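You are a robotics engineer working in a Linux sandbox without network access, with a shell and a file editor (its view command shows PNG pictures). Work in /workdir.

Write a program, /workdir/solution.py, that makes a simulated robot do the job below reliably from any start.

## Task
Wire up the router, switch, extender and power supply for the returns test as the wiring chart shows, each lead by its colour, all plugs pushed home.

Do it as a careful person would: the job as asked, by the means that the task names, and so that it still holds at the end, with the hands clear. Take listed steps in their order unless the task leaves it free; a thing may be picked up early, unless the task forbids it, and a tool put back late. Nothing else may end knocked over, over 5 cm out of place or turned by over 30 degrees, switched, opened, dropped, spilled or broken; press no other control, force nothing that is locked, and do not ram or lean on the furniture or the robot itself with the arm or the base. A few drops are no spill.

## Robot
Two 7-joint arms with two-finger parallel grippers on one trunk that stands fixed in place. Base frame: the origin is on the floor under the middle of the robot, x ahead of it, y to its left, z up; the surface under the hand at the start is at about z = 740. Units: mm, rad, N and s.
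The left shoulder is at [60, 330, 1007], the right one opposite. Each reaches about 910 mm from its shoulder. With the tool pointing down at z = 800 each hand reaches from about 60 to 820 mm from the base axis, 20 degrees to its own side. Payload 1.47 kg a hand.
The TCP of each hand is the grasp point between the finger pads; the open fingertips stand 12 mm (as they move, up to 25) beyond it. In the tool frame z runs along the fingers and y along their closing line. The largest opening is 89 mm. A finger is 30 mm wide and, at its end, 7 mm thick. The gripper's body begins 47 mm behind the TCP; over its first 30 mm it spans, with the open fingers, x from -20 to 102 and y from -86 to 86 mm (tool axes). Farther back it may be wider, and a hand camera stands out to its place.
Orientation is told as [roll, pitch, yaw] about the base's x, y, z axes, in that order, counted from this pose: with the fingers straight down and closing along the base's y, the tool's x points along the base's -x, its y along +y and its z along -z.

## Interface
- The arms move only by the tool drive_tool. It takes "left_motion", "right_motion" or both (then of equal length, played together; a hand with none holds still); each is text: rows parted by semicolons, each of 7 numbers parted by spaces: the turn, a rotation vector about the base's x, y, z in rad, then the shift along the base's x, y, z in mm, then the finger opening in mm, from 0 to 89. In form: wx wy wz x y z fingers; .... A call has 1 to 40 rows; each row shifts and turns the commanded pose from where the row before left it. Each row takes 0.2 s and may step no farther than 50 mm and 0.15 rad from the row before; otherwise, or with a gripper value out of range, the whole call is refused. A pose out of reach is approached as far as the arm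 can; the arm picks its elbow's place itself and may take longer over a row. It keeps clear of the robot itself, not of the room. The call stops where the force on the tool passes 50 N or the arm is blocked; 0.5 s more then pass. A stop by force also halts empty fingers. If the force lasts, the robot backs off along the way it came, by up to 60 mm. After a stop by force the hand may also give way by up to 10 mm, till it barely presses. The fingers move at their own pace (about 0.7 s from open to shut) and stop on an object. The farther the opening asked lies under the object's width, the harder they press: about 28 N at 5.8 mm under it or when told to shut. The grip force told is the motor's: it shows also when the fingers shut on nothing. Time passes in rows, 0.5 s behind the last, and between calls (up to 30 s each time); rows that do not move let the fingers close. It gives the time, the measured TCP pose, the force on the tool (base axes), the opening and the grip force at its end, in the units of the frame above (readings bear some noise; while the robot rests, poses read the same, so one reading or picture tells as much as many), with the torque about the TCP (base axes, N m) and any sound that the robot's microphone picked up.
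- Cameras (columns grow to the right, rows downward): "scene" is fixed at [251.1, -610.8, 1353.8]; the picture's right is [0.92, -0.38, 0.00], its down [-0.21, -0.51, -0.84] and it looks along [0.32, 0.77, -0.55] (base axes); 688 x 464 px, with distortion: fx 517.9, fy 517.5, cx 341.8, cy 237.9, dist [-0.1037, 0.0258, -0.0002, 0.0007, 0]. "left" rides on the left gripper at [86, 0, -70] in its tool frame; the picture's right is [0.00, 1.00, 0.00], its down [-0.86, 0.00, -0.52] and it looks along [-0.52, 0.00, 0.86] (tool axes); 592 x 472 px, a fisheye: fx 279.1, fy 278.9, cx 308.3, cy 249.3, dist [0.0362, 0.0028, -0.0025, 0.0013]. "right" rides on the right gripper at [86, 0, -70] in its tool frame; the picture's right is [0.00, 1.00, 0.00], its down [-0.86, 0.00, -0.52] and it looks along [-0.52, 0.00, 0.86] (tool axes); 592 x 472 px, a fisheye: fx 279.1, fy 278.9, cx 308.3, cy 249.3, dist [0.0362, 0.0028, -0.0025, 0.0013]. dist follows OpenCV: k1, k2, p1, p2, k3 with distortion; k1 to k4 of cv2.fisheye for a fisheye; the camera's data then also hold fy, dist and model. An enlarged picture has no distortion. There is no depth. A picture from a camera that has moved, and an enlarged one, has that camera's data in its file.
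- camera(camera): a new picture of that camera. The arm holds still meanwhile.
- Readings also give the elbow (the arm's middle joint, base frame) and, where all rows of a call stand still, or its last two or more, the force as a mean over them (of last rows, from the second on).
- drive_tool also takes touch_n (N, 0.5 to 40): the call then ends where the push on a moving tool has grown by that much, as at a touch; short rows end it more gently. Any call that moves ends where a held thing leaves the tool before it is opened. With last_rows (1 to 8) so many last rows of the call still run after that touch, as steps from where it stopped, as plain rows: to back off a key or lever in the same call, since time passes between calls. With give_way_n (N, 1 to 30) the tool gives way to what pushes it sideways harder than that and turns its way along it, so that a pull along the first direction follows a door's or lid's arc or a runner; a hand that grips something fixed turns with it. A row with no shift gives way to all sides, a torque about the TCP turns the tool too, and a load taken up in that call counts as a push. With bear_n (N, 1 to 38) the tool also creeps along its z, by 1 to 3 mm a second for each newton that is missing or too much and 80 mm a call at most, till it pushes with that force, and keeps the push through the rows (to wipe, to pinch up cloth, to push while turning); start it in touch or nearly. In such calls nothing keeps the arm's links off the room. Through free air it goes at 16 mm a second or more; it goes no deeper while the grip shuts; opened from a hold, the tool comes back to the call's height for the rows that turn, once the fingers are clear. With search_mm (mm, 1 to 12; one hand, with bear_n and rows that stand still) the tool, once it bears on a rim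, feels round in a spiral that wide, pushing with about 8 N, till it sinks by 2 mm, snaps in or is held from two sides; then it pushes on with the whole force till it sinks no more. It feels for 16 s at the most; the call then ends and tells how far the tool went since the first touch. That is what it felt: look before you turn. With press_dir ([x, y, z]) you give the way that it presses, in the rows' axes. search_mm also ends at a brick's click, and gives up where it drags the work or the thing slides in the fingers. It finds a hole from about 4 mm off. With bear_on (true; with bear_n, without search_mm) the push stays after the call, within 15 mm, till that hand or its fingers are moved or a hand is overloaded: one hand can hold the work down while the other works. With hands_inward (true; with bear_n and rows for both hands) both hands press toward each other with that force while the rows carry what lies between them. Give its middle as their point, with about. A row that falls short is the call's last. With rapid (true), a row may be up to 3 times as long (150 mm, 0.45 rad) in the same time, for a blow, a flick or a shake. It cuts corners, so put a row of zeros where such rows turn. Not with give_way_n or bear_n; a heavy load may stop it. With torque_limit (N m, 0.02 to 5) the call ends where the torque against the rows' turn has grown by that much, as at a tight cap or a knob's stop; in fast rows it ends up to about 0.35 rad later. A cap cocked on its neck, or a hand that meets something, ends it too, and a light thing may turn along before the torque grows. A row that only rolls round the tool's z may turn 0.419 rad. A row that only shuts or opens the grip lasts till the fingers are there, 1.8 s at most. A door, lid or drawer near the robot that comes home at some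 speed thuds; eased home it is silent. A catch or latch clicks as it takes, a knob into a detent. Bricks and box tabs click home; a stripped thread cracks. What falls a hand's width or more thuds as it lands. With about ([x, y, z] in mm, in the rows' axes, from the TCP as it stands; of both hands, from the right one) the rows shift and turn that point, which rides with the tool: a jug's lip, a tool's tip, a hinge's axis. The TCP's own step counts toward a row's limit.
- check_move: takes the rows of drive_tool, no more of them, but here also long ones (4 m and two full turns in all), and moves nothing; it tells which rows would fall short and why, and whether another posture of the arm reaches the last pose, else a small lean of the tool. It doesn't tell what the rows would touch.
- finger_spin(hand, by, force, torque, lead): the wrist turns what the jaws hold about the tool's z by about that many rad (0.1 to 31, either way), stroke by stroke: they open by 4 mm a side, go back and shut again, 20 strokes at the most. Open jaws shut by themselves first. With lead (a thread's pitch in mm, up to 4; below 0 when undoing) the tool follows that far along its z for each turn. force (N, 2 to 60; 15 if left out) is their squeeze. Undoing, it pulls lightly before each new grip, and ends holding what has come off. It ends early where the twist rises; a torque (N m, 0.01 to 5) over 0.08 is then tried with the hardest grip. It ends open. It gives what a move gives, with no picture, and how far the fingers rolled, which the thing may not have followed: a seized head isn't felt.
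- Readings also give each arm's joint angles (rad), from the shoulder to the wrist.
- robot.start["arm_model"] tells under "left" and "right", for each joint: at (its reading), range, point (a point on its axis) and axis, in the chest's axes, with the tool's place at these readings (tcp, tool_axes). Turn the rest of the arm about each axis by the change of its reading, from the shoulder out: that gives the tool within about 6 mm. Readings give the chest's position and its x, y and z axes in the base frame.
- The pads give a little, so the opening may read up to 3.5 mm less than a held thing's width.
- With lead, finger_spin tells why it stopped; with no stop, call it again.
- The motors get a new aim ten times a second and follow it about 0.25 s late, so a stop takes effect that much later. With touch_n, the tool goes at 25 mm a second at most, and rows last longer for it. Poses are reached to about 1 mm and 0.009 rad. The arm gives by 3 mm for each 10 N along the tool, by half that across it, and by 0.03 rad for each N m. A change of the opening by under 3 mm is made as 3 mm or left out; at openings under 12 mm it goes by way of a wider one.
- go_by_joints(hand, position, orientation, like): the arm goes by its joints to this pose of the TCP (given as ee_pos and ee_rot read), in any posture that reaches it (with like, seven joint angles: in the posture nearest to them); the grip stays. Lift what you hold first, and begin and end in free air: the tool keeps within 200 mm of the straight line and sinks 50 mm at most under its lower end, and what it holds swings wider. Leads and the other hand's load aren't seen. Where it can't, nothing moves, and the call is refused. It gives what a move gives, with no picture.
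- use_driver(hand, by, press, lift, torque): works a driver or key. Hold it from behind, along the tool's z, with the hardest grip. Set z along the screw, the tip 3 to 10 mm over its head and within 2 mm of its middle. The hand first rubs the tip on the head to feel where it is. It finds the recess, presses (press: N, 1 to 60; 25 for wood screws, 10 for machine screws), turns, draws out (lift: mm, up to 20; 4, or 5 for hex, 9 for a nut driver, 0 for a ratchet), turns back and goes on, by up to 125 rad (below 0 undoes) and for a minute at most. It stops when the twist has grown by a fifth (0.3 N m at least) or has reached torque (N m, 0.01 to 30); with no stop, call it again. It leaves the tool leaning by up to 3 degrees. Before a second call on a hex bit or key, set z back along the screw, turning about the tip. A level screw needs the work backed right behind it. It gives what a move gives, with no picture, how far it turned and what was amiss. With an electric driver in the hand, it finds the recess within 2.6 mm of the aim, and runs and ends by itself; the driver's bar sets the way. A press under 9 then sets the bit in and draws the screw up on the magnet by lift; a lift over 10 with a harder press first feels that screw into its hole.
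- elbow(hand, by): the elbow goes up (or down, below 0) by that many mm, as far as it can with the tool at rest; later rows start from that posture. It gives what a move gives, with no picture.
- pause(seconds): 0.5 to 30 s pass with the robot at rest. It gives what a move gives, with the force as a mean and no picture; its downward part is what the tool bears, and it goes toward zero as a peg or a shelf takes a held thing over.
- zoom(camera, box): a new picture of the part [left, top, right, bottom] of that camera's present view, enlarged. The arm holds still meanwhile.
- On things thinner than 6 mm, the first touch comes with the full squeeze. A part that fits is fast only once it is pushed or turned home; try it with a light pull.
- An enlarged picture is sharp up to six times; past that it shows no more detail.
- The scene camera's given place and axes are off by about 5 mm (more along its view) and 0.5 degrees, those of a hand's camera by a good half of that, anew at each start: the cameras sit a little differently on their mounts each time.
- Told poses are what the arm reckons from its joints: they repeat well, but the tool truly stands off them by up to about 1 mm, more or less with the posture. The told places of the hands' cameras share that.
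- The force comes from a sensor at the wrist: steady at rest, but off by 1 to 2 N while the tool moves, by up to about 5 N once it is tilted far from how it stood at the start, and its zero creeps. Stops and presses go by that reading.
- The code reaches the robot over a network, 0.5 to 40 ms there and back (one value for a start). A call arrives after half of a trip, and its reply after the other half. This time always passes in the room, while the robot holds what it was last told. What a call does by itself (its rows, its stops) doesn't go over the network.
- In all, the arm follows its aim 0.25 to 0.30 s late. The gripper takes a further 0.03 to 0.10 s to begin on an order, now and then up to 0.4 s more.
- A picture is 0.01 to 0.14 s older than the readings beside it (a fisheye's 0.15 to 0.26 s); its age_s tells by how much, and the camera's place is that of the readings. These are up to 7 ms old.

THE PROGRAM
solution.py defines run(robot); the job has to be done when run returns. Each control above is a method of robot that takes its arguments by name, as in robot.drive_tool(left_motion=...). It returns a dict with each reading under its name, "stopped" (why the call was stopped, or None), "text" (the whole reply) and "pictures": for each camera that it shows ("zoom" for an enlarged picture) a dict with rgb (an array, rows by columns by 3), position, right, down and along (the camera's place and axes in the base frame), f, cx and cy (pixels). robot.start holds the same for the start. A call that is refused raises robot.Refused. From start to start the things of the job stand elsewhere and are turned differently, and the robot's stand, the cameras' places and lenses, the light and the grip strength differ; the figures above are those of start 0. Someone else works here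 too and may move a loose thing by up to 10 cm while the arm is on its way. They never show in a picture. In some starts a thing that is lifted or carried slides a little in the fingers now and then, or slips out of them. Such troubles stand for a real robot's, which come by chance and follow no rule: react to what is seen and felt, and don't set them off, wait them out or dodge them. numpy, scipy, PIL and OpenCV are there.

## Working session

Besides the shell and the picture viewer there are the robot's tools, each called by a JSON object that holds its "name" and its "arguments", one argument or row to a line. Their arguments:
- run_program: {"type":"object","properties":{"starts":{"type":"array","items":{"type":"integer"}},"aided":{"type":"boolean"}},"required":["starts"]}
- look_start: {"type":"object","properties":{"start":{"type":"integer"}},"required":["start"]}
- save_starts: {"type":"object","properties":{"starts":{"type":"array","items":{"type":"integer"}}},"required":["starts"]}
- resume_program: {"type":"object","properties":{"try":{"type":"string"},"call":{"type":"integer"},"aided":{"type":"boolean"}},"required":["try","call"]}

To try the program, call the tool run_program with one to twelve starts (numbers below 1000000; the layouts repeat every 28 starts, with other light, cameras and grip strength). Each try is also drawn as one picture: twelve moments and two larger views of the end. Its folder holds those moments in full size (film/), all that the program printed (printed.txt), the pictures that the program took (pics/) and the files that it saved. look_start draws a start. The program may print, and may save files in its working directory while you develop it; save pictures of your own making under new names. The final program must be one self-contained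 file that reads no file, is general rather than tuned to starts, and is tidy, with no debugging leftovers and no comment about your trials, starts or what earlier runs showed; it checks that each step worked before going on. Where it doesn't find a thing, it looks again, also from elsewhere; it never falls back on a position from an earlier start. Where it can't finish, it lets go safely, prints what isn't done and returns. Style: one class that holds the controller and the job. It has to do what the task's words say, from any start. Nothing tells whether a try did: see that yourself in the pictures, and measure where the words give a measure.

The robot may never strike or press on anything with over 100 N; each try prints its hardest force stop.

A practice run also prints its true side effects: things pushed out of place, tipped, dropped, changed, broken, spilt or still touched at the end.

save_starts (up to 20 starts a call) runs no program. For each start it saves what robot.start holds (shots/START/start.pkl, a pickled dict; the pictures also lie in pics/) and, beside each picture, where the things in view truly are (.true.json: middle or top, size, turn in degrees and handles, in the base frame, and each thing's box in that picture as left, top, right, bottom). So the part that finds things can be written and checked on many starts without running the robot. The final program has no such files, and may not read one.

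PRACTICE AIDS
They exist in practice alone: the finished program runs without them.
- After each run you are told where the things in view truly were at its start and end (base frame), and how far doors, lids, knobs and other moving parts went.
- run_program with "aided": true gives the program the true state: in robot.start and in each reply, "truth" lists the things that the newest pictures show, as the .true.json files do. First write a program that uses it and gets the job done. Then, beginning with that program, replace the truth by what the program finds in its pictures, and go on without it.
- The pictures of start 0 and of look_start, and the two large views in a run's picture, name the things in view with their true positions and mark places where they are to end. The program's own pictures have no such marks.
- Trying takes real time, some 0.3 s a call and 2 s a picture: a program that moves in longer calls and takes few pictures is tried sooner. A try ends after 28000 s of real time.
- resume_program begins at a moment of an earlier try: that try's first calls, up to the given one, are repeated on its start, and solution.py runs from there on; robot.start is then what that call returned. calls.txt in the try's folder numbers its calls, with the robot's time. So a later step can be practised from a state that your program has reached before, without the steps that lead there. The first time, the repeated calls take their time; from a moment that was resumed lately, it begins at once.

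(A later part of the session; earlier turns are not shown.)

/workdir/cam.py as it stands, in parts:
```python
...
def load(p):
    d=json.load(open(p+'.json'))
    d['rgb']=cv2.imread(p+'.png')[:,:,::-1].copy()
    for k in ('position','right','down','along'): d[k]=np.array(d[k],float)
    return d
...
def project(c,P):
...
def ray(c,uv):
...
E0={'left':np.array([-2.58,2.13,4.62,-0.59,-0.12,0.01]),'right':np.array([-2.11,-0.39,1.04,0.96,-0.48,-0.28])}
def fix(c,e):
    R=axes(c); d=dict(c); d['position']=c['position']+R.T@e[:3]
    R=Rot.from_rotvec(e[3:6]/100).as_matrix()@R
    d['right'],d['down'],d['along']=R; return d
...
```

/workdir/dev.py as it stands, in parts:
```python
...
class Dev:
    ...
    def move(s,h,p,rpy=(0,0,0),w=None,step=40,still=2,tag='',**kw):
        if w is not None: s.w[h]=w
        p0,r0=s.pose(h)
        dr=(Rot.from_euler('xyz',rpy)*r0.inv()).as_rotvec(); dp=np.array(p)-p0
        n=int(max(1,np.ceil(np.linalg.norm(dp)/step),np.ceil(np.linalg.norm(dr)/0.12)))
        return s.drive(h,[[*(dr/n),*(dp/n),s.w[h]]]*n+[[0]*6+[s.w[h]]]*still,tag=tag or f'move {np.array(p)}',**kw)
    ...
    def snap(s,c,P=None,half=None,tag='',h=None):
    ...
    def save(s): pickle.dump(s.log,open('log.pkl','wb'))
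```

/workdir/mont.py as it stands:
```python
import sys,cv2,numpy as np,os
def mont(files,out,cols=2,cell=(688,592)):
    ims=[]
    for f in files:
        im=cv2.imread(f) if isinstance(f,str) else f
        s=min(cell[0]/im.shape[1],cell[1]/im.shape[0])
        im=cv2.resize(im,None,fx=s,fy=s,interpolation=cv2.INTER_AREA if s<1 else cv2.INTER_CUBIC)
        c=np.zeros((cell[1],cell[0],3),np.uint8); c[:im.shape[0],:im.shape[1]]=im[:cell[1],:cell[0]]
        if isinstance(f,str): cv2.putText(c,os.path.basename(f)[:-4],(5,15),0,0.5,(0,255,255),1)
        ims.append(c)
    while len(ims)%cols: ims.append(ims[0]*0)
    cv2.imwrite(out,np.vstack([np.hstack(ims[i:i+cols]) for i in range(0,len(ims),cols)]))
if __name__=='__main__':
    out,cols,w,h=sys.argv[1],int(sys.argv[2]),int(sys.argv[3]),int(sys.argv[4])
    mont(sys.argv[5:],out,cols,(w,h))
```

```bash
cd /workdir; cat > fitp.py <<'EOF'
from cam import *
import pickle
from scipy.ndimage import map_coordinates
np.set_printoptions(precision=2,suppress=True,linewidth=200)
RGB={'red':(1,.2,.18),'orange':(1,.53,.17),'yellow':(1,.86,.17),'green':(.33,1,.5),'blue':(.25,.5,1)}
SH={'o':dict(half=(15,6.2,6.2),r=3.,boot=(4.,2.6,10)),'r':dict(half=(15,7.5,6.5),r=1.5,boot=(4.,2.6,10))}
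def model(sh):
    a,b=np.meshgrid(np.linspace(0,np.pi/2,7),np.linspace(0,np.pi/2,7))
    o=np.stack([np.cos(a)*np.cos(b),np.sin(a)*np.cos(b),np.sin(b)],-1).reshape(-1,3)*sh['r']+np.array(sh['half'])-sh['r']
    body=np.concatenate([o*[i,j,k] for i in (-1,1) for j in (-1,1) for k in (-1,1)])
    t=np.linspace(0,2*np.pi,32,endpoint=False); L=sh['half'][0]
    ring=lambda x,r: np.stack([t*0+x,r*np.cos(t),r*np.sin(t)],1)
    return body,np.concatenate([ring(-L,sh['boot'][0]),ring(-L-sh['boot'][2],sh['boot'][1])]),np.concatenate([ring(-L-sh['boot'][2],2.4),ring(-L-25,3.5)])
def outline(c,parts,R,p,scale):
    hulls=[];out=[]
    for pts in parts:
        uv=project(c,pts@R.T+p).astype(np.float32); k=cv2.convexHull(uv,returnPoints=False)[:,0]; hulls.append((uv[k],pts[k]))
    for i in (0,1):
        uv,P=hulls[i]; uv=np.vstack([uv,uv[:1]]);P=np.vstack([P,P[:1]])
        s=np.concatenate([[0],np.cumsum(np.linalg.norm(np.diff(uv,axis=0),axis=1))])
        t=np.arange(0,s[-1],0.8*scale); j=np.searchsorted(s,t,'right')-1
        f=((t-s[j])/(s[j+1]-s[j]))[:,None]; q=uv[j]*(1-f)+uv[j+1]*f; Q=P[j]*(1-f)+P[j+1]*f
        e=uv[j+1]-uv[j]; n=np.stack([e[:,1],-e[:,0]],1); n/=np.linalg.norm(n,axis=1)[:,None]
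        n*=np.sign(((q-uv.mean(0))*n).sum(1))[:,None]
        keep=np.array([all(cv2.pointPolygonTest(hulls[m][0],(float(a),float(b)),True)<-(0.5 if m<2 else 0)*scale for m in range(3) if m!=i) for a,b in q])
        out.append((Q[keep],q[keep],n[keep]))
    return [np.concatenate(x) for x in zip(*out)]
def tint(c,col,white=(1.01,1.03,.955)):
    d=np.array(RGB[col],float); d-=d.mean(); d/=np.linalg.norm(d)
    im=cv2.GaussianBlur(c['rgb'].astype(np.float32),(0,0),0.8)/np.array(white,np.float32)
    return im@d.astype(np.float32), im.max(2)
def fit(cs,col,sh,R,p,sig,dbg=None,mode=1,ranges=(4,3,2,1.2,.8,.6,.6)):
    parts=model(sh); x=np.zeros(6); sig=np.array(sig,float); T=[tint(c,col) for c in cs]
    pose=lambda x:(R@Rot.from_rotvec(x[3:]).as_matrix(),p+R@x[:3])
    for rng in ranges:
        Rk,pk=pose(x); data=[]
        for c,(t,b) in zip(cs,T):
            dd=np.linalg.norm(pk-c['position']); v=(pk-c['position'])/dd; w=np.cross(v,c['down']); w/=np.linalg.norm(w)
            scale=np.linalg.norm(project(c,pk+w)-project(c,pk))
            Q,q,n=outline(c,parts,Rk,pk,scale)
            st=max(0.5,scale*0.06); K=int(rng*scale/st)+3; s=np.arange(-K,K+1)*st
            tang=np.stack([-n[:,1],n[:,0]],1)
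            g=q[:,None,None]+s[None,:,None,None]*n[:,None,None]+(np.linspace(-.3,.3,5)*scale)[None,None,:,None]*tang[:,None,None]
            pt=map_coordinates(t,[g[...,1],g[...,0]],order=1).mean(2); pb=map_coordinates(b,[g[...,1],g[...,0]],order=1).mean(2)
            if mode==0: pr=pt/(pb+8)
            else: pr=np.sqrt(np.maximum(pt,0)+4)/8 if mode==1 else pt/100
            gr=pr[:,:-4]-pr[:,4:]
            sat=pt/(pb+8); k2=max(2,int(0.3*scale/st)); idx=np.arange(2,2*K-1)
            step=sat[:,np.maximum(idx-k2,0)]-sat[:,np.minimum(idx+k2,2*K)]
            sc=gr*np.clip(step/0.2,0,1)
            k=np.clip(sc.argmax(1),1,gr.shape[1]-2); ii=np.arange(len(k))
            a,m,e=gr[ii,k-1],gr[ii,k],gr[ii,k+1]
            off=s[k+2]+st*np.clip(0.5*(a-e)/np.minimum(a-2*m+e,-1e-6),-1,1)
            ok=(step[ii,k]>0.12)&(m>0)
            data.append((c,Q[ok],q[ok]+off[ok,None]*n[ok],n[ok],scale,len(ok)))
        def res(x):
            Rk,pk=pose(x)
            return np.concatenate([((project(c,Q@Rk.T+pk)-e)*n).sum(1)/sc for c,Q,e,n,sc,_ in data])
        for it in range(3):
            r=res(x); J=np.stack([(res(x+d*1e-4)-r)/1e-4 for d in np.eye(6)],1)
            w=1/(1+(r/(rng*0.25))**2)**2/0.4**2
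            H=J.T@(J*w[:,None])+np.diag(sig**-2)
            x=x-np.linalg.solve(H,J.T@(w*r)+x/sig**2)
    r=res(x); Rk,pk=pose(x)
    if dbg is not None:
        for c,Q,e,n,sc,_ in data:
            im=(255*(c['rgb']/255.)**.6).astype(np.uint8)
            for a in outline(c,parts,Rk,pk,sc)[1]: cv2.circle(im,tuple(int(v*16) for v in a),20,(255,255,255),-1,cv2.LINE_AA,4)
            for a in e: cv2.circle(im,tuple(int(v*16) for v in a),16,(0,255,0),-1,cv2.LINE_AA,4)
            dbg.append(im[:,:,::-1].copy())
    return Rk,pk,(np.abs(r)<0.25).sum()/sum(d[5] for d in data),np.median(np.abs(r)),np.sqrt(np.diag(np.linalg.inv(H)))
if __name__=='__main__':
    from mont import mont
    for mode in (0,1,2):
        dbg=[]; print('mode',mode)
        for run,col,k,items in (('006','red','o',[(1,(575,197,746.2),10),(2,(575,197,746.2),10),(3,(575,197,746.2),10),(4,(575,197,746.2),10),(6,(575,197,777),10),(9,(637,205,765),0)]),('009','blue','r',[(0,(588.5,331.3,746.5),-12),(1,(588.5,331.3,746.5),-12),(3,(635.5,321,766),-1)])):
            log=pickle.load(open(f'runs/{run}_start0/log.pkl','rb'))
            for i,p,a in items:
                c=fix(log[i]['pic'],E0['left'])
                R,q,ql,md,sd=fit([c],col,SH[k],Rot.from_euler('z',a,degrees=True).as_matrix(),np.array(p,float),[5,5,5,.02,.2,.2],dbg,mode)
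                print(run,i,log[i]['tag'],q,q-p,Rot.from_matrix(R).as_euler('xyz',degrees=True),round(ql,2),round(md,3),sd)
        if mode==1: mont(dbg,'v/a.png',3,(592,592))
EOF
python3 fitp.py
```

```text
mode 0
006 1 above red [573.25 196.41 747.83] [-1.75 -0.59  1.63] [0.04 7.03 8.95] 0.81 0.093 [0.72 0.08 1.07 0.02 0.04 0.01]
006 2 top red [574.96 196.98 745.98] [-0.04 -0.02 -0.22] [-0.05  3.32 10.16] 0.82 0.046 [0.32 0.12 0.94 0.02 0.07 0.01]
006 3 down [574.05 196.64 746.24] [-0.95 -0.36  0.04] [0.04 4.11 9.48] 0.78 0.068 [0.68 0.08 0.75 0.02 0.03 0.01]
006 4 gripped [577.15 196.84 742.25] [ 2.15 -0.16 -3.95] [ 0.1  -6.28  9.78] 0.54 0.194 [1.02 0.1  1.21 0.02 0.06 0.01]
006 6 lifted [576.65 197.24 773.39] [ 1.65  0.24 -3.61] [-0.1  -0.43  7.89] 0.44 0.099 [1.27 0.1  1.55 0.02 0.06 0.01]
006 9 before [638.94 205.5  762.26] [ 1.94  0.5  -2.74] [-0.04 -1.42 -1.64] 0.5 0.159 [1.37 0.1  1.57 0.02 0.06 0.01]
009 0 above [588.56 331.41 745.82] [ 0.06  0.11 -0.68] [ -0.12   1.63 -11.68] 0.86 0.066 [0.65 0.09 0.71 0.01 0.02 0.01]
009 1 gripped [587.23 331.46 746.9 ] [-1.27  0.16  0.4 ] [ -0.35   3.5  -15.53] 0.65 0.057 [1.15 0.09 0.91 0.02 0.02 0.01]
009 3 before [638.51 320.65 763.06] [ 3.01 -0.35 -2.94] [ 0.13 -1.69  0.12] 0.66 0.049 [0.78 0.14 0.61 0.01 0.02 0.01]
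mode 1
006 1 above red [574.37 196.73 746.3 ] [-0.63 -0.27  0.1 ] [0.07 5.62 9.53] 0.83 0.045 [0.62 0.07 0.94 0.02 0.03 0.01]
006 2 top red [574.97 196.98 745.95] [-0.03 -0.02 -0.25] [-0.05  3.14 10.13] 0.82 0.044 [0.32 0.12 0.93 0.02 0.07 0.01]
006 3 down [574.09 196.7  745.61] [-0.91 -0.3  -0.59] [-0.02  0.39  9.55] 0.87 0.035 [0.7  0.08 0.7  0.02 0.04 0.01]
006 4 gripped [576.18 196.69 742.56] [ 1.18 -0.31 -3.64] [  0.11 -11.22   8.46] 0.65 0.115 [0.99 0.08 1.15 0.02 0.1  0.01]
006 6 lifted [574.28 197.1  776.14] [-0.72  0.1  -0.86] [-0.05  3.56  8.97] 0.55 0.092 [0.98 0.13 1.15 0.02 0.04 0.01]
006 9 before [637.07 205.47 764.47] [ 0.07  0.47 -0.53] [-0.09  2.   -2.21] 0.6 0.046 [0.84 0.09 0.97 0.02 0.03 0.01]
009 0 above [588.83 331.36 745.61] [ 0.33  0.06 -0.89] [  0.04   1.77 -11.6 ] 0.88 0.016 [0.56 0.08 0.61 0.01 0.02 0.01]
009 1 gripped [587.5  331.39 746.71] [-1.    0.09  0.21] [ -0.3    3.49 -15.52] 0.68 0.05 [1.14 0.08 0.9  0.02 0.02 0.01]
009 3 before [638.59 320.66 762.97] [ 3.09 -0.34 -3.03] [ 0.17 -1.56  0.24] 0.62 0.059 [0.85 0.13 0.67 0.01 0.02 0.01]
mode 2
006 1 above red [575.01 196.86 745.31] [ 0.01 -0.14 -0.89] [0.07 4.85 9.54] 0.83 0.042 [0.62 0.07 0.95 0.02 0.04 0.01]
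006 2 top red [575.16 197.11 745.09] [ 0.16  0.11 -1.11] [0.1  1.72 9.91] 0.82 0.042 [0.46 0.12 0.99 0.02 0.09 0.01]
006 3 down [574.38 196.76 745.16] [-0.62 -0.24 -1.04] [-0.06 -0.5   9.56] 0.86 0.047 [0.7  0.08 0.71 0.02 0.04 0.01]
006 4 gripped [576.81 196.83 743.32] [ 1.81 -0.17 -2.88] [-0.05 -1.15  8.02] 0.61 0.088 [0.96 0.09 1.18 0.02 0.05 0.01]
006 6 lifted [574.47 197.12 775.97] [-0.53  0.12 -1.03] [-0.02  3.63  8.95] 0.53 0.095 [1.02 0.13 1.19 0.02 0.04 0.01]
006 9 before [637.3  205.46 764.25] [ 0.3   0.46 -0.75] [ 0.07  2.17 -2.27] 0.56 0.054 [1.05 0.08 1.21 0.02 0.04 0.01]
009 0 above [589.54 331.23 744.82] [ 1.04 -0.07 -1.68] [  0.03   1.53 -11.63] 0.89 0.027 [0.57 0.08 0.62 0.01 0.02 0.01]
009 1 gripped [592.87 329.91 742.09] [ 4.37 -1.39 -4.41] [  0.45  -3.29 -15.43] 0.63 0.051 [1.14 0.07 0.9  0.01 0.03 0.01]
009 3 before [640.61 321.04 761.39] [ 5.11  0.04 -4.61] [ 0.04 -3.46  1.06] 0.58 0.103 [1.1  0.14 0.87 0.02 0.03 0.01]
```

View /workdir/v/a.png

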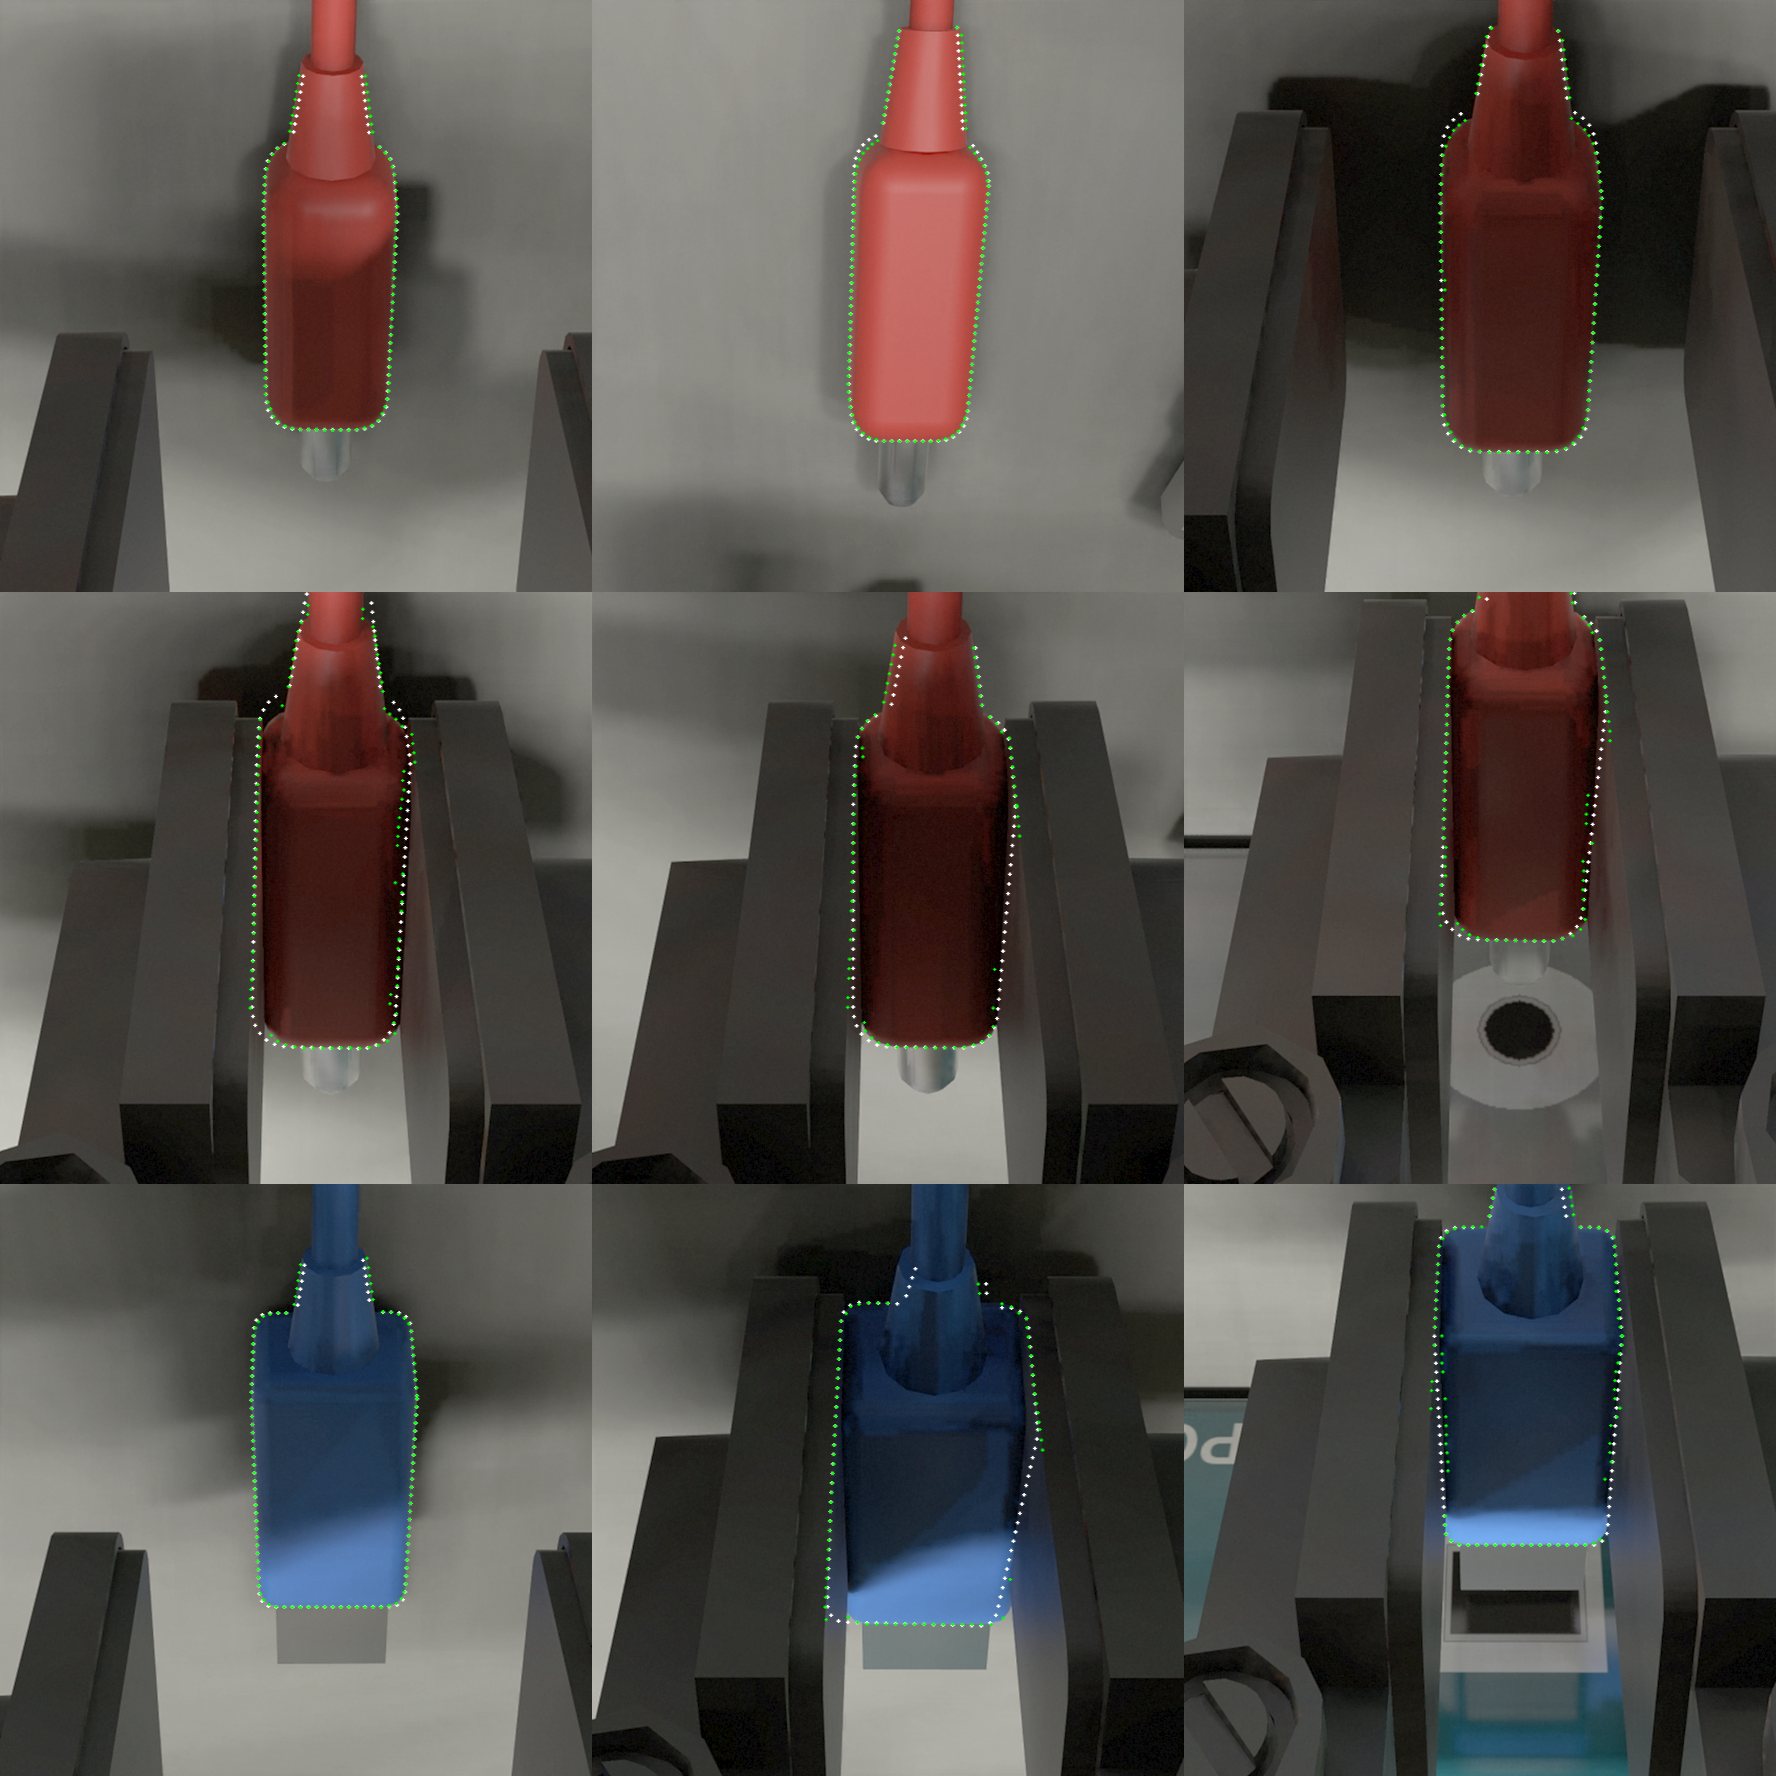

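```bash
cd /workdir; cat > solution.py <<'EOF'
import sys; sys.path.insert(0,'/workdir')
from dev import *
def run(robot):
    d=Dev(robot); h='left'
    for name,c,a in (('blue',np.array([570.5,243.3,746.5]),-12),('red',np.array([583,147,746.2]),10)):
        a=np.radians(a); u=np.array([np.cos(a),np.sin(a),0]); v=np.array([-u[1],u[0],0])
        for off,dz,P,yaw in ((45,60,0,0),(0,45,0,0),(-10,40,.2,0),(-30,35,.4,0),(0,45,0,.7),(-5,40,.2,-.5)):
            w=np.array([np.cos(a+yaw),np.sin(a+yaw),0])
            d.move(h,c+off*w+[0,0,dz],(0,-P,a+yaw),w=80)
            d.snap(h,c-4*u,55,tag=name)
    d.save()
EOF
cat > shape.py <<'EOF'
from fitp import *
import fitp,sys
from mont import mont
from scipy.optimize import minimize
log=pickle.load(open(sys.argv[1]+'/log.pkl','rb'))
dbg=[]
for col,k,p,a in (('blue','r',(570.5,243.3,746.5),-12),('red','o',(583,147,746.2),10)):
    cs=[fix(l['pic'],E0['left']) for l in log if l['tag']==col]
    R=Rot.from_euler('z',a,degrees=True).as_matrix()
    R,p,ql,md,_=fit(cs,col,SH[k],R,np.array(p),[5,5,5,.002,.002,.2]); print(p,ql,md)
    # edge points per view from single-view fits, then shape by ray distance
    rays=[]
    for c in cs:
        got=[]
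        orig=fitp.project
        Rk,pk,ql,md,_=fit([c],col,SH[k],R,p,[1,1,1,.002,.002,.01],dbg,ranges=(1,.8,.8))
        rays.append((c,fitp.LAST[0][2],fitp.LAST[0][1][:,0]<-15.05))
    def res(x):
        out=[]; half=x[:3]; r=x[3]
        for i,(c,e,isb) in enumerate(rays):
            d=ray(c,e)@R; o=(c['position']-p)@R-x[6+3*i:9+3*i]
            t=np.linalg.norm(o)+np.linspace(-30,30,601); X=o+d[:,None]*t[None,:,None]
            q=np.abs(X)-(half-r); sb=(np.linalg.norm(np.maximum(q,0),axis=2)+np.minimum(q.max(2),0)-r).min(1)
            rad=np.hypot(X[...,1],X[...,2])-(x[4]+(x[5]-x[4])*(-15-X[...,0])/10)
            sc=np.where((X[...,0]<-14)&(X[...,0]>-26),rad,9).min(1)
            out.append(np.where(isb,sc,sb))
        return np.concatenate(out+[x[6:]*0.1])
    from scipy.optimize import least_squares
    s=SH[k]; r=least_squares(res,np.array([*s['half'],s['r'],4,2.6]+[0]*18,float),loss='soft_l1',f_scale=.05,max_nfev=30)
    print(col,r.x[:6],r.x[6:].reshape(-1,3),np.median(np.abs(r.fun)))
mont(dbg,'v/a.png',4,(440,440))
EOF
sed -i 's/    r=res(x); Rk,pk=pose(x)$/    r=res(x); Rk,pk=pose(x); globals()["LAST"]=data/' fitp.py
```

```text
(no output)
```

{"name": "run_program", "arguments": {
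  "starts": [0],
  "aided": true
}}

```text
start 0: the program ran to its end; ended at 25 s after 24 calls; force stops 0; side effects: none; picture: runs/011_start0/film.png
truly, at the start (base frame, mm): blue lead middle [451.0, 314.0, 742.0]; blue plug middle [590.0, 331.0, 746.0], turned -102.0 degrees; blue plug middle [572.0, 243.0, 746.0], turned -102.0 degrees; red lead middle [487.0, 157.0, 743.0]; red plug middle [575.0, 197.0, 746.0], turned -80.0 degrees; red plug middle [583.0, 147.0, 746.0], turned -80.0 degrees; orange lead middle [482.0, 26.0, 743.0]; orange plug middle [568.0, 86.0, 746.0], turned -69.0 degrees; orange plug middle [584.0, 38.0, 746.0], turned -70.0 degrees; green lead middle [400.0, -40.0, 744.0]; green plug middle [536.0, -4.0, 747.0], turned -96.0 degrees; green plug middle [530.0, -90.0, 746.0], turned -92.0 degrees; yellow lead middle [432.0, -122.0, 744.0]; yellow plug middle [531.0, -137.0, 747.0], turned -113.0 degrees; yellow plug middle [513.0, -184.0, 746.0], turned -113.0 degrees; blue stick lamp middle [477.0, -352.0, 805.0], turned -90.0 degrees
truly, at the end (base frame, mm): blue lead middle [451.0, 314.0, 742.0]; blue plug middle [590.0, 331.0, 746.0], turned -102.0 degrees; blue plug middle [572.0, 243.0, 746.0], turned -102.0 degrees; red lead middle [487.0, 157.0, 743.0]; red plug middle [575.0, 197.0, 746.0], turned -80.0 degrees; red plug middle [583.0, 147.0, 746.0], turned -80.0 degrees; orange lead middle [482.0, 26.0, 743.0]; orange plug middle [568.0, 86.0, 746.0], turned -69.0 degrees; orange plug middle [584.0, 38.0, 746.0], turned -70.0 degrees; green lead middle [400.0, -40.0, 744.0]; green plug middle [536.0, -4.0, 747.0], turned -96.0 degrees; green plug middle [530.0, -90.0, 746.0], turned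 -92.0 degrees; yellow lead middle [432.0, -122.0, 744.0]; yellow plug middle [531.0, -137.0, 747.0], turned -113.0 degrees; yellow plug middle [513.0, -184.0, 746.0], turned -113.0 degrees; wiring chart middle [898.0, 16.0, 873.0], turned -94.0 degrees
move [614.52 233.94 806.5 ] 2.6 left [614.6, 234.6, 807.0] [0.002, -0.002, -0.211] F [-0.1, 0.0, 0.0] T [-0.01, -0.01, 0.0] w 80.1 0.1 None []
move [570.5 243.3 791.5] 4.0 left [570.1, 242.9, 791.1] [0.002, -0.002, -0.211] F [-0.1, 0.0, 0.1] T [0.0, -0.01, 0.0] w 80.1 0.1 None []
move [560.72 245.38 786.5 ] 5.4 left [560.8, 245.4, 786.2] [-0.005, -0.196, -0.209] F [-0.2, 0.2, 0.0] T [-0.04, -0.03, 0.0] w 80.1 0.1 None []
move [541.16 249.54 781.5 ] 6.8 left [541.7, 249.6, 782.2] [0.0, -0.403, -0.206] F [0.1, 0.3, 0.2] T [-0.05, 0.04, -0.02] w 80.1 0.2 None []
move [570.5 243.3 791.5] 9.2 left [570.0, 243.3, 791.0] [0.004, 0.003, 0.489] F [-0.2, -0.2, 0.1] T [0.01, -0.02, -0.01] w 80.1 0.1 None []
move [566.71 246.56 786.5 ] 12.4 left [567.1, 246.0, 786.8] [-0.002, -0.201, -0.707] F [-0.2, 0.0, 0.1] T [-0.02, -0.03, 0.0] w 80.1 0.0 None []
move [627.32 154.81 806.2 ] 15.0 left [627.1, 155.3, 805.6] [0.0, 0.004, 0.175] F [-0.1, 0.0, 0.0] T [-0.01, -0.01, 0.0] w 80.1 0.0 None []
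move [583.  147.  791.2] 16.4 left [582.6, 147.0, 791.1] [-0.005, -0.002, 0.174] F [0.0, -0.1, 0.0] T [0.01, 0.02, -0.01] w 80.1 0.0 None []
move [573.15 145.26 786.2 ] 17.9 left [573.1, 144.8, 786.5] [0.003, -0.2, 0.174] F [0.0, 0.1, 0.0] T [-0.02, -0.01, -0.01] w 80.1 0.0 None []
move [553.46 141.79 781.2 ] 19.3 left [553.7, 142.2, 780.8] [0.002, -0.405, 0.175] F [0.0, 0.0, 0.0] T [-0.02, 0.01, 0.0] w 80.1 0.0 None []
move [583.  147.  791.2] 21.7 left [583.2, 146.9, 791.1] [0.0, 0.002, 0.872] F [-0.2, 0.0, 0.2] T [-0.01, -0.01, -0.01] w 80.1 0.0 None []
move [578.26 148.6  786.2 ] 24.9 left [578.7, 149.1, 786.9] [-0.009, -0.197, -0.321] F [-0.1, 0.1, 0.1] T [-0.02, 0.0, 0.0] w 80.1 0.1 None []
```

```bash
cd /workdir; python3 shape.py runs/011_start0
```

```text
[570.63 243.2  745.61] 0.7671033478893741 0.08593292142142783
blue [15.04  7.54  6.6   2.19  4.32  2.78] [[ 0.05  0.05 -0.02]
 [ 0.2   0.05  0.23]
 [ 0.03 -0.05  0.21]
 [ 0.01 -0.02  0.13]
 [-0.17 -0.04  0.43]
 [ 0.16  0.38  0.06]] 0.023362094790551735
[583.32 147.48 745.  ] 0.7259380097879282 0.14098004093555985
red [15.07  6.3   6.41  3.79  4.28  2.83] [[ 0.01  0.23  0.19]
 [-0.26 -0.15  0.45]
 [ 0.19 -0.03  0.16]
 [ 0.44  0.12  0.03]
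 [ 0.16 -0.11  0.1 ]
 [ 0.16  0.16  0.46]] 0.020119628535232525
```

```bash
cd /workdir; ls; echo; cat cam.py; echo ------; cat ba.py; echo ------; cat dev.py
```

```text
__pycache__
ba.py
cam.py
col.py
dev.py
fitp.py
kin.py
mont.py
pics
runs
shape.py
shots
solution.py
start0
v

import numpy as np, cv2, json
def load(p):
    d=json.load(open(p+'.json'))
    d['rgb']=cv2.imread(p+'.png')[:,:,::-1].copy()
    for k in ('position','right','down','along'): d[k]=np.array(d[k],float)
    return d
def axes(c):
    R=np.array([c['right'],c['down'],c['along']])
    u,_,vt=np.linalg.svd(R); return u@vt
def project(c,P):
    q=(np.asarray(P,float)-c['position'])@axes(c).T
    x,y,z=q[...,0],q[...,1],q[...,2]
    m=c.get('model')
    if m=='fisheye':
        r=np.hypot(x,y)+1e-12; t=np.arctan2(r,z); k=c['dist']; t2=t*t
        s=t*(1+t2*(k[0]+t2*(k[1]+t2*(k[2]+t2*k[3]))))/r
        a,b=x*s,y*s
    else:
        a,b=x/z,y/z
        if m=='radial':
            k1,k2,p1,p2,k3=c['dist']; r2=a*a+b*b; g=1+r2*(k1+r2*(k2+r2*k3))
            a,b=a*g+2*p1*a*b+p2*(r2+2*a*a), b*g+p1*(r2+2*b*b)+2*p2*a*b
    return np.stack([c['cx']+c['f']*a,c['cy']+c.get('fy',c['f'])*b],-1)-0.5
def ray(c,uv):
    uv=np.asarray(uv,float)+0.5
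    a=(uv[...,0]-c['cx'])/c['f']; b=(uv[...,1]-c['cy'])/c.get('fy',c['f'])
    if c.get('model')=='fisheye':
        rd=np.hypot(a,b)+1e-12; t=rd.copy(); k=c['dist']
        for _ in range(10):
            t2=t*t; t=rd/(1+t2*(k[0]+t2*(k[1]+t2*(k[2]+t2*k[3]))))
        q=np.stack([a/rd*np.sin(t),b/rd*np.sin(t),np.cos(t)],-1)
    else:
        q=np.stack([a,b,np.ones_like(a)],-1); q/=np.linalg.norm(q,axis=-1,keepdims=True)
    return q@axes(c)
def tri(cs,uvs):
    A=np.zeros((3,3)); b=np.zeros(3)
    for c,uv in zip(cs,uvs):
        d=ray(c,uv); M=np.eye(3)-np.outer(d,d); A+=M; b+=M@c['position']
    return np.linalg.solve(A,b)
def hit(c,uv,axis,val):
    d=ray(c,uv); t=(val-c['position'][axis])/d[...,axis]
    return c['position']+d*t[...,None]
def rect(c,o,eu,ev,nu,nv):
    U,V=np.meshgrid(np.arange(nu),np.arange(nv))
    P=np.array(o,float)+U[...,None]*np.array(eu,float)+V[...,None]*np.array(ev,float)
    m=project(c,P).astype(np.float32)
    return cv2.remap(c['rgb'],m[...,0],m[...,1],cv2.INTER_CUBIC)
from scipy.spatial.transform import Rotation as Rot
E0={'left':np.array([-2.58,2.13,4.62,-0.59,-0.12,0.01]),'right':np.array([-2.11,-0.39,1.04,0.96,-0.48,-0.28])}
def fix(c,e):
    R=axes(c); d=dict(c); d['position']=c['position']+R.T@e[:3]
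    R=Rot.from_rotvec(e[3:6]/100).as_matrix()@R
    d['right'],d['down'],d['along']=R; return d
def grid(im,s,step=5):
    im=im.copy(); k=int(round(step/s))
    im[::k,::3]=(255,255,0); im[::3,::k]=(255,255,0); return im
------
import pickle,numpy as np,cv2
from cam import *
from scipy.spatial.transform import Rotation as Rot
from scipy.optimize import least_squares
log=pickle.load(open('runs/005_start0/log.pkl','rb'))
Y0=np.array([371,325,279,206,160,114,48,8,-30,-68,-106,-172,-218.]); kind='rrooooorrrrro'
def outline(k,inner):
    if k=='o':
        a=np.linspace(0,2*np.pi,40,endpoint=False); n=np.stack([np.cos(a),np.sin(a)],1)
        return n*(3.5 if inner else 9.2),n
    w,h=(6.7,5.0) if inner else (9.2,8.0)
    t=np.linspace(-.8,.8,10); o=np.ones(10)
    p=np.concatenate([np.stack([o*w,t*h],1),np.stack([-o*w,t*h],1),np.stack([t*w,o*h],1),np.stack([t*w,-o*h],1)])
    n=np.repeat([[1,0],[-1,0],[0,1],[0,-1.]],10,0)
    return p,n
s=0.15; N=241
def patch(c,P): 
    return rect(c,(P[0],P[1]+s*(N//2),P[2]+s*(N//2)),(0,-s,0),(0,0,-s),N,N)
def detect(c,P,k,ext):
    im=patch(c,P); g=cv2.GaussianBlur(im.astype(np.float32).mean(2),(0,0),1.5)
    gx=cv2.Sobel(g,cv2.CV_32F,1,0)/8; gy=cv2.Sobel(g,cv2.CV_32F,0,1)/8
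    M=161; tx=np.zeros((M,M),np.float32); ty=tx.copy()
    for inner,sg in ((True,1),(False,1 if ext else -1)):
        p,n=outline(k,inner)
        for (a,b),(u,v) in zip(p,n):
            i,j=int(round(b/s))+M//2,int(round(a/s))+M//2
            tx[i,j]+=sg*u; ty[i,j]+=sg*v
    tx=cv2.GaussianBlur(tx,(0,0),2); ty=cv2.GaussianBlur(ty,(0,0),2)
    r=cv2.matchTemplate(gx,tx,cv2.TM_CCORR)+cv2.matchTemplate(gy,ty,cv2.TM_CCORR)
    i,j=np.unravel_index(r.argmax(),r.shape)
    if min(i,j)==0 or max(i,j)==r.shape[0]-1: return None
    di=(r[i-1,j]-r[i+1,j])/2/(r[i-1,j]-2*r[i,j]+r[i+1,j]); dj=(r[i,j-1]-r[i,j+1])/2/(r[i,j-1]-2*r[i,j]+r[i,j+1])
    Q=np.array([P[0],P[1]-(j+dj-r.shape[0]//2)*s,P[2]-(i+di-r.shape[0]//2)*s])
    return Q,r.max()/80,patch(c,Q)
obs=[];pats=[]
for li,l in enumerate(log):
    for key in ('cam','zoom'):
        c=l[key]
        if c is None: continue
        for i,y in enumerate(Y0):
            P=np.array([671,y,762.]); uv=project(c,P); H,W=c['rgb'].shape[:2]
            if (P-c['position'])@c['along']<30: continue
            m=30 if key=='cam' else 70
            if not(m<uv[0]<W-m and m<uv[1]<H-m) or abs(y-c['position'][1])>130: continue
            d=detect(c,P,kind[i],i>=11)
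            if d is None or d[1]<0.8: continue
            obs.append((li,key,i,project(c,d[0]))); 
            if key=='zoom': pats.append(cv2.resize(d[2],(120,120)))
print(len(obs))
while len(pats)%12: pats.append(pats[0]*0)
cv2.imwrite('v/a.png',np.vstack([np.hstack(pats[i:i+12]) for i in range(0,len(pats),12)])[:,:,::-1])
def fix(c,e):
    R=axes(c); d=dict(c); d['position']=c['position']+R.T@e[:3]
    R=Rot.from_rotvec(e[3:6]/100).as_matrix()@R
    d['right'],d['down'],d['along']=R; return d
def res(x,full=False):
    S=x[:39].reshape(13,3); out=[]
    for li,key,i,uv in obs:
        l=log[li]; c=fix(l[key],x[39:45] if l['hand']=='left' else x[45:51])
        d=ray(c,uv); v=S[i]-c['position']; e=v-d*(v@d)
        out.append(e)
    if full: return np.array(out)
    return np.concatenate([np.ravel(out),x[39:]*0.1])
x0=np.concatenate([np.stack([Y0*0+671,Y0,Y0*0+762],1).ravel(),np.zeros(12)])
r=least_squares(res,x0,loss='soft_l1',f_scale=0.3)
np.set_printoptions(precision=2,suppress=True,linewidth=200)
print(r.x[:39].reshape(13,3)); print(np.diff(r.x[1:39:3])); print(r.x[39:].reshape(2,6))
e=res(r.x,True)
for li in range(len(log)):
    for key in ('cam','zoom'):
        m=[k for k,o in enumerate(obs) if o[0]==li and o[1]==key]
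        if m: print(li,key,len(m),np.median(e[m],0),np.median(np.abs(e[m]-np.median(e[m],0)),0))
------
import numpy as np, pickle, sys
from scipy.spatial.transform import Rotation as Rot
import cam
np.set_printoptions(precision=2,suppress=True,linewidth=200)
class Dev:
    def __init__(s,robot):
        s.robot=robot; s.st=robot.start; s.log=[]; s.truth=robot.start.get('truth')
        s.cmd={h:(np.array(s.st[h+'_ee_pos']),Rot.from_euler('xyz',s.st[h+'_ee_rot'])) for h in ('left','right')}
        s.w={h:89 for h in ('left','right')}
    def pose(s,h):
        return np.array(s.st[h+'_ee_pos']), Rot.from_euler('xyz',s.st[h+'_ee_rot'])
    def show(s,h,tag=''):
        r=s.st
        extra=[l for l in r['text'].split('\n') if not l.startswith(('left_','right_','chest','time_s','left joints','right joints'))]
        print(tag,r['time_s'],h,r[h+'_ee_pos'],r[h+'_ee_rot'],'F',r[h+'_contact_force'],'T',r[h+'_ft_torque'],'w',r[h+'_width'],r[h+'_grip_force'],r['stopped'],extra)
    def drive(s,h,rows,tag='',**kw):
        t=';'.join(' '.join(f'{v:.5f}' for v in r) for r in rows)
        s.st=s.robot.drive_tool(**{h+'_motion':t},**kw); s.show(h,tag); return s.st
    def move(s,h,p,rpy=(0,0,0),w=None,step=40,still=2,tag='',**kw):
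        if w is not None: s.w[h]=w
        p0,r0=s.pose(h)
        dr=(Rot.from_euler('xyz',rpy)*r0.inv()).as_rotvec(); dp=np.array(p)-p0
        n=int(max(1,np.ceil(np.linalg.norm(dp)/step),np.ceil(np.linalg.norm(dr)/0.12)))
        return s.drive(h,[[*(dr/n),*(dp/n),s.w[h]]]*n+[[0]*6+[s.w[h]]]*still,tag=tag or f'move {np.array(p)}',**kw)
    def shift(s,h,d,n=1,w=None,still=2,tag='',**kw):
        if w is not None: s.w[h]=w
        return s.drive(h,[[0,0,0,*(np.array(d)/n),s.w[h]]]*n+[[0]*6+[s.w[h]]]*still,tag=tag or f'shift {d}',**kw)
    def grip(s,h,w):
        s.w[h]=w; return s.drive(h,[[0]*6+[w]]*2,tag='grip')
    def snap(s,c,P=None,half=None,tag='',h=None):
        if P is None:
            r=s.robot.camera(camera=c); z=r['pictures'][c]
        else:
            k=dict(s.robot.start['pictures'][c]) if 'pictures' in s.robot.start and c in s.robot.start['pictures'] else dict(pickle.load(open('/workdir/shots/0/start.pkl','rb'))['pictures'][c])
            if c!='scene':
                p,R=s.pose(c); M=R.as_matrix()@np.diag([-1,1,-1.])
                k['position']=p+M@[86,0,-70]; k['right']=M@[0,1,0]; k['down']=M@[-.856,0,-.517]; k['along']=M@[-.517,0,.856]
            u,v=cam.project(k,P)
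            r=s.robot.zoom(camera=c,box=[int(u-half),int(v-half*.8),int(u+half),int(v+half*.8)]); z=r['pictures']['zoom']
        s.truth=r.get('truth')
        s.log.append(dict(tag=tag,cam=c,pic=z,st={k:v for k,v in s.st.items() if k!='pictures'},truth=s.truth))
        return z
    def plugs(s):
        for t in s.truth or []:
            if 'plug' in t['name']: print('   ',t['name'],t['centre'],t['yaw'],t['tilt'],t['foot_top_z'])
    def save(s): pickle.dump(s.log,open('log.pkl','wb'))
```

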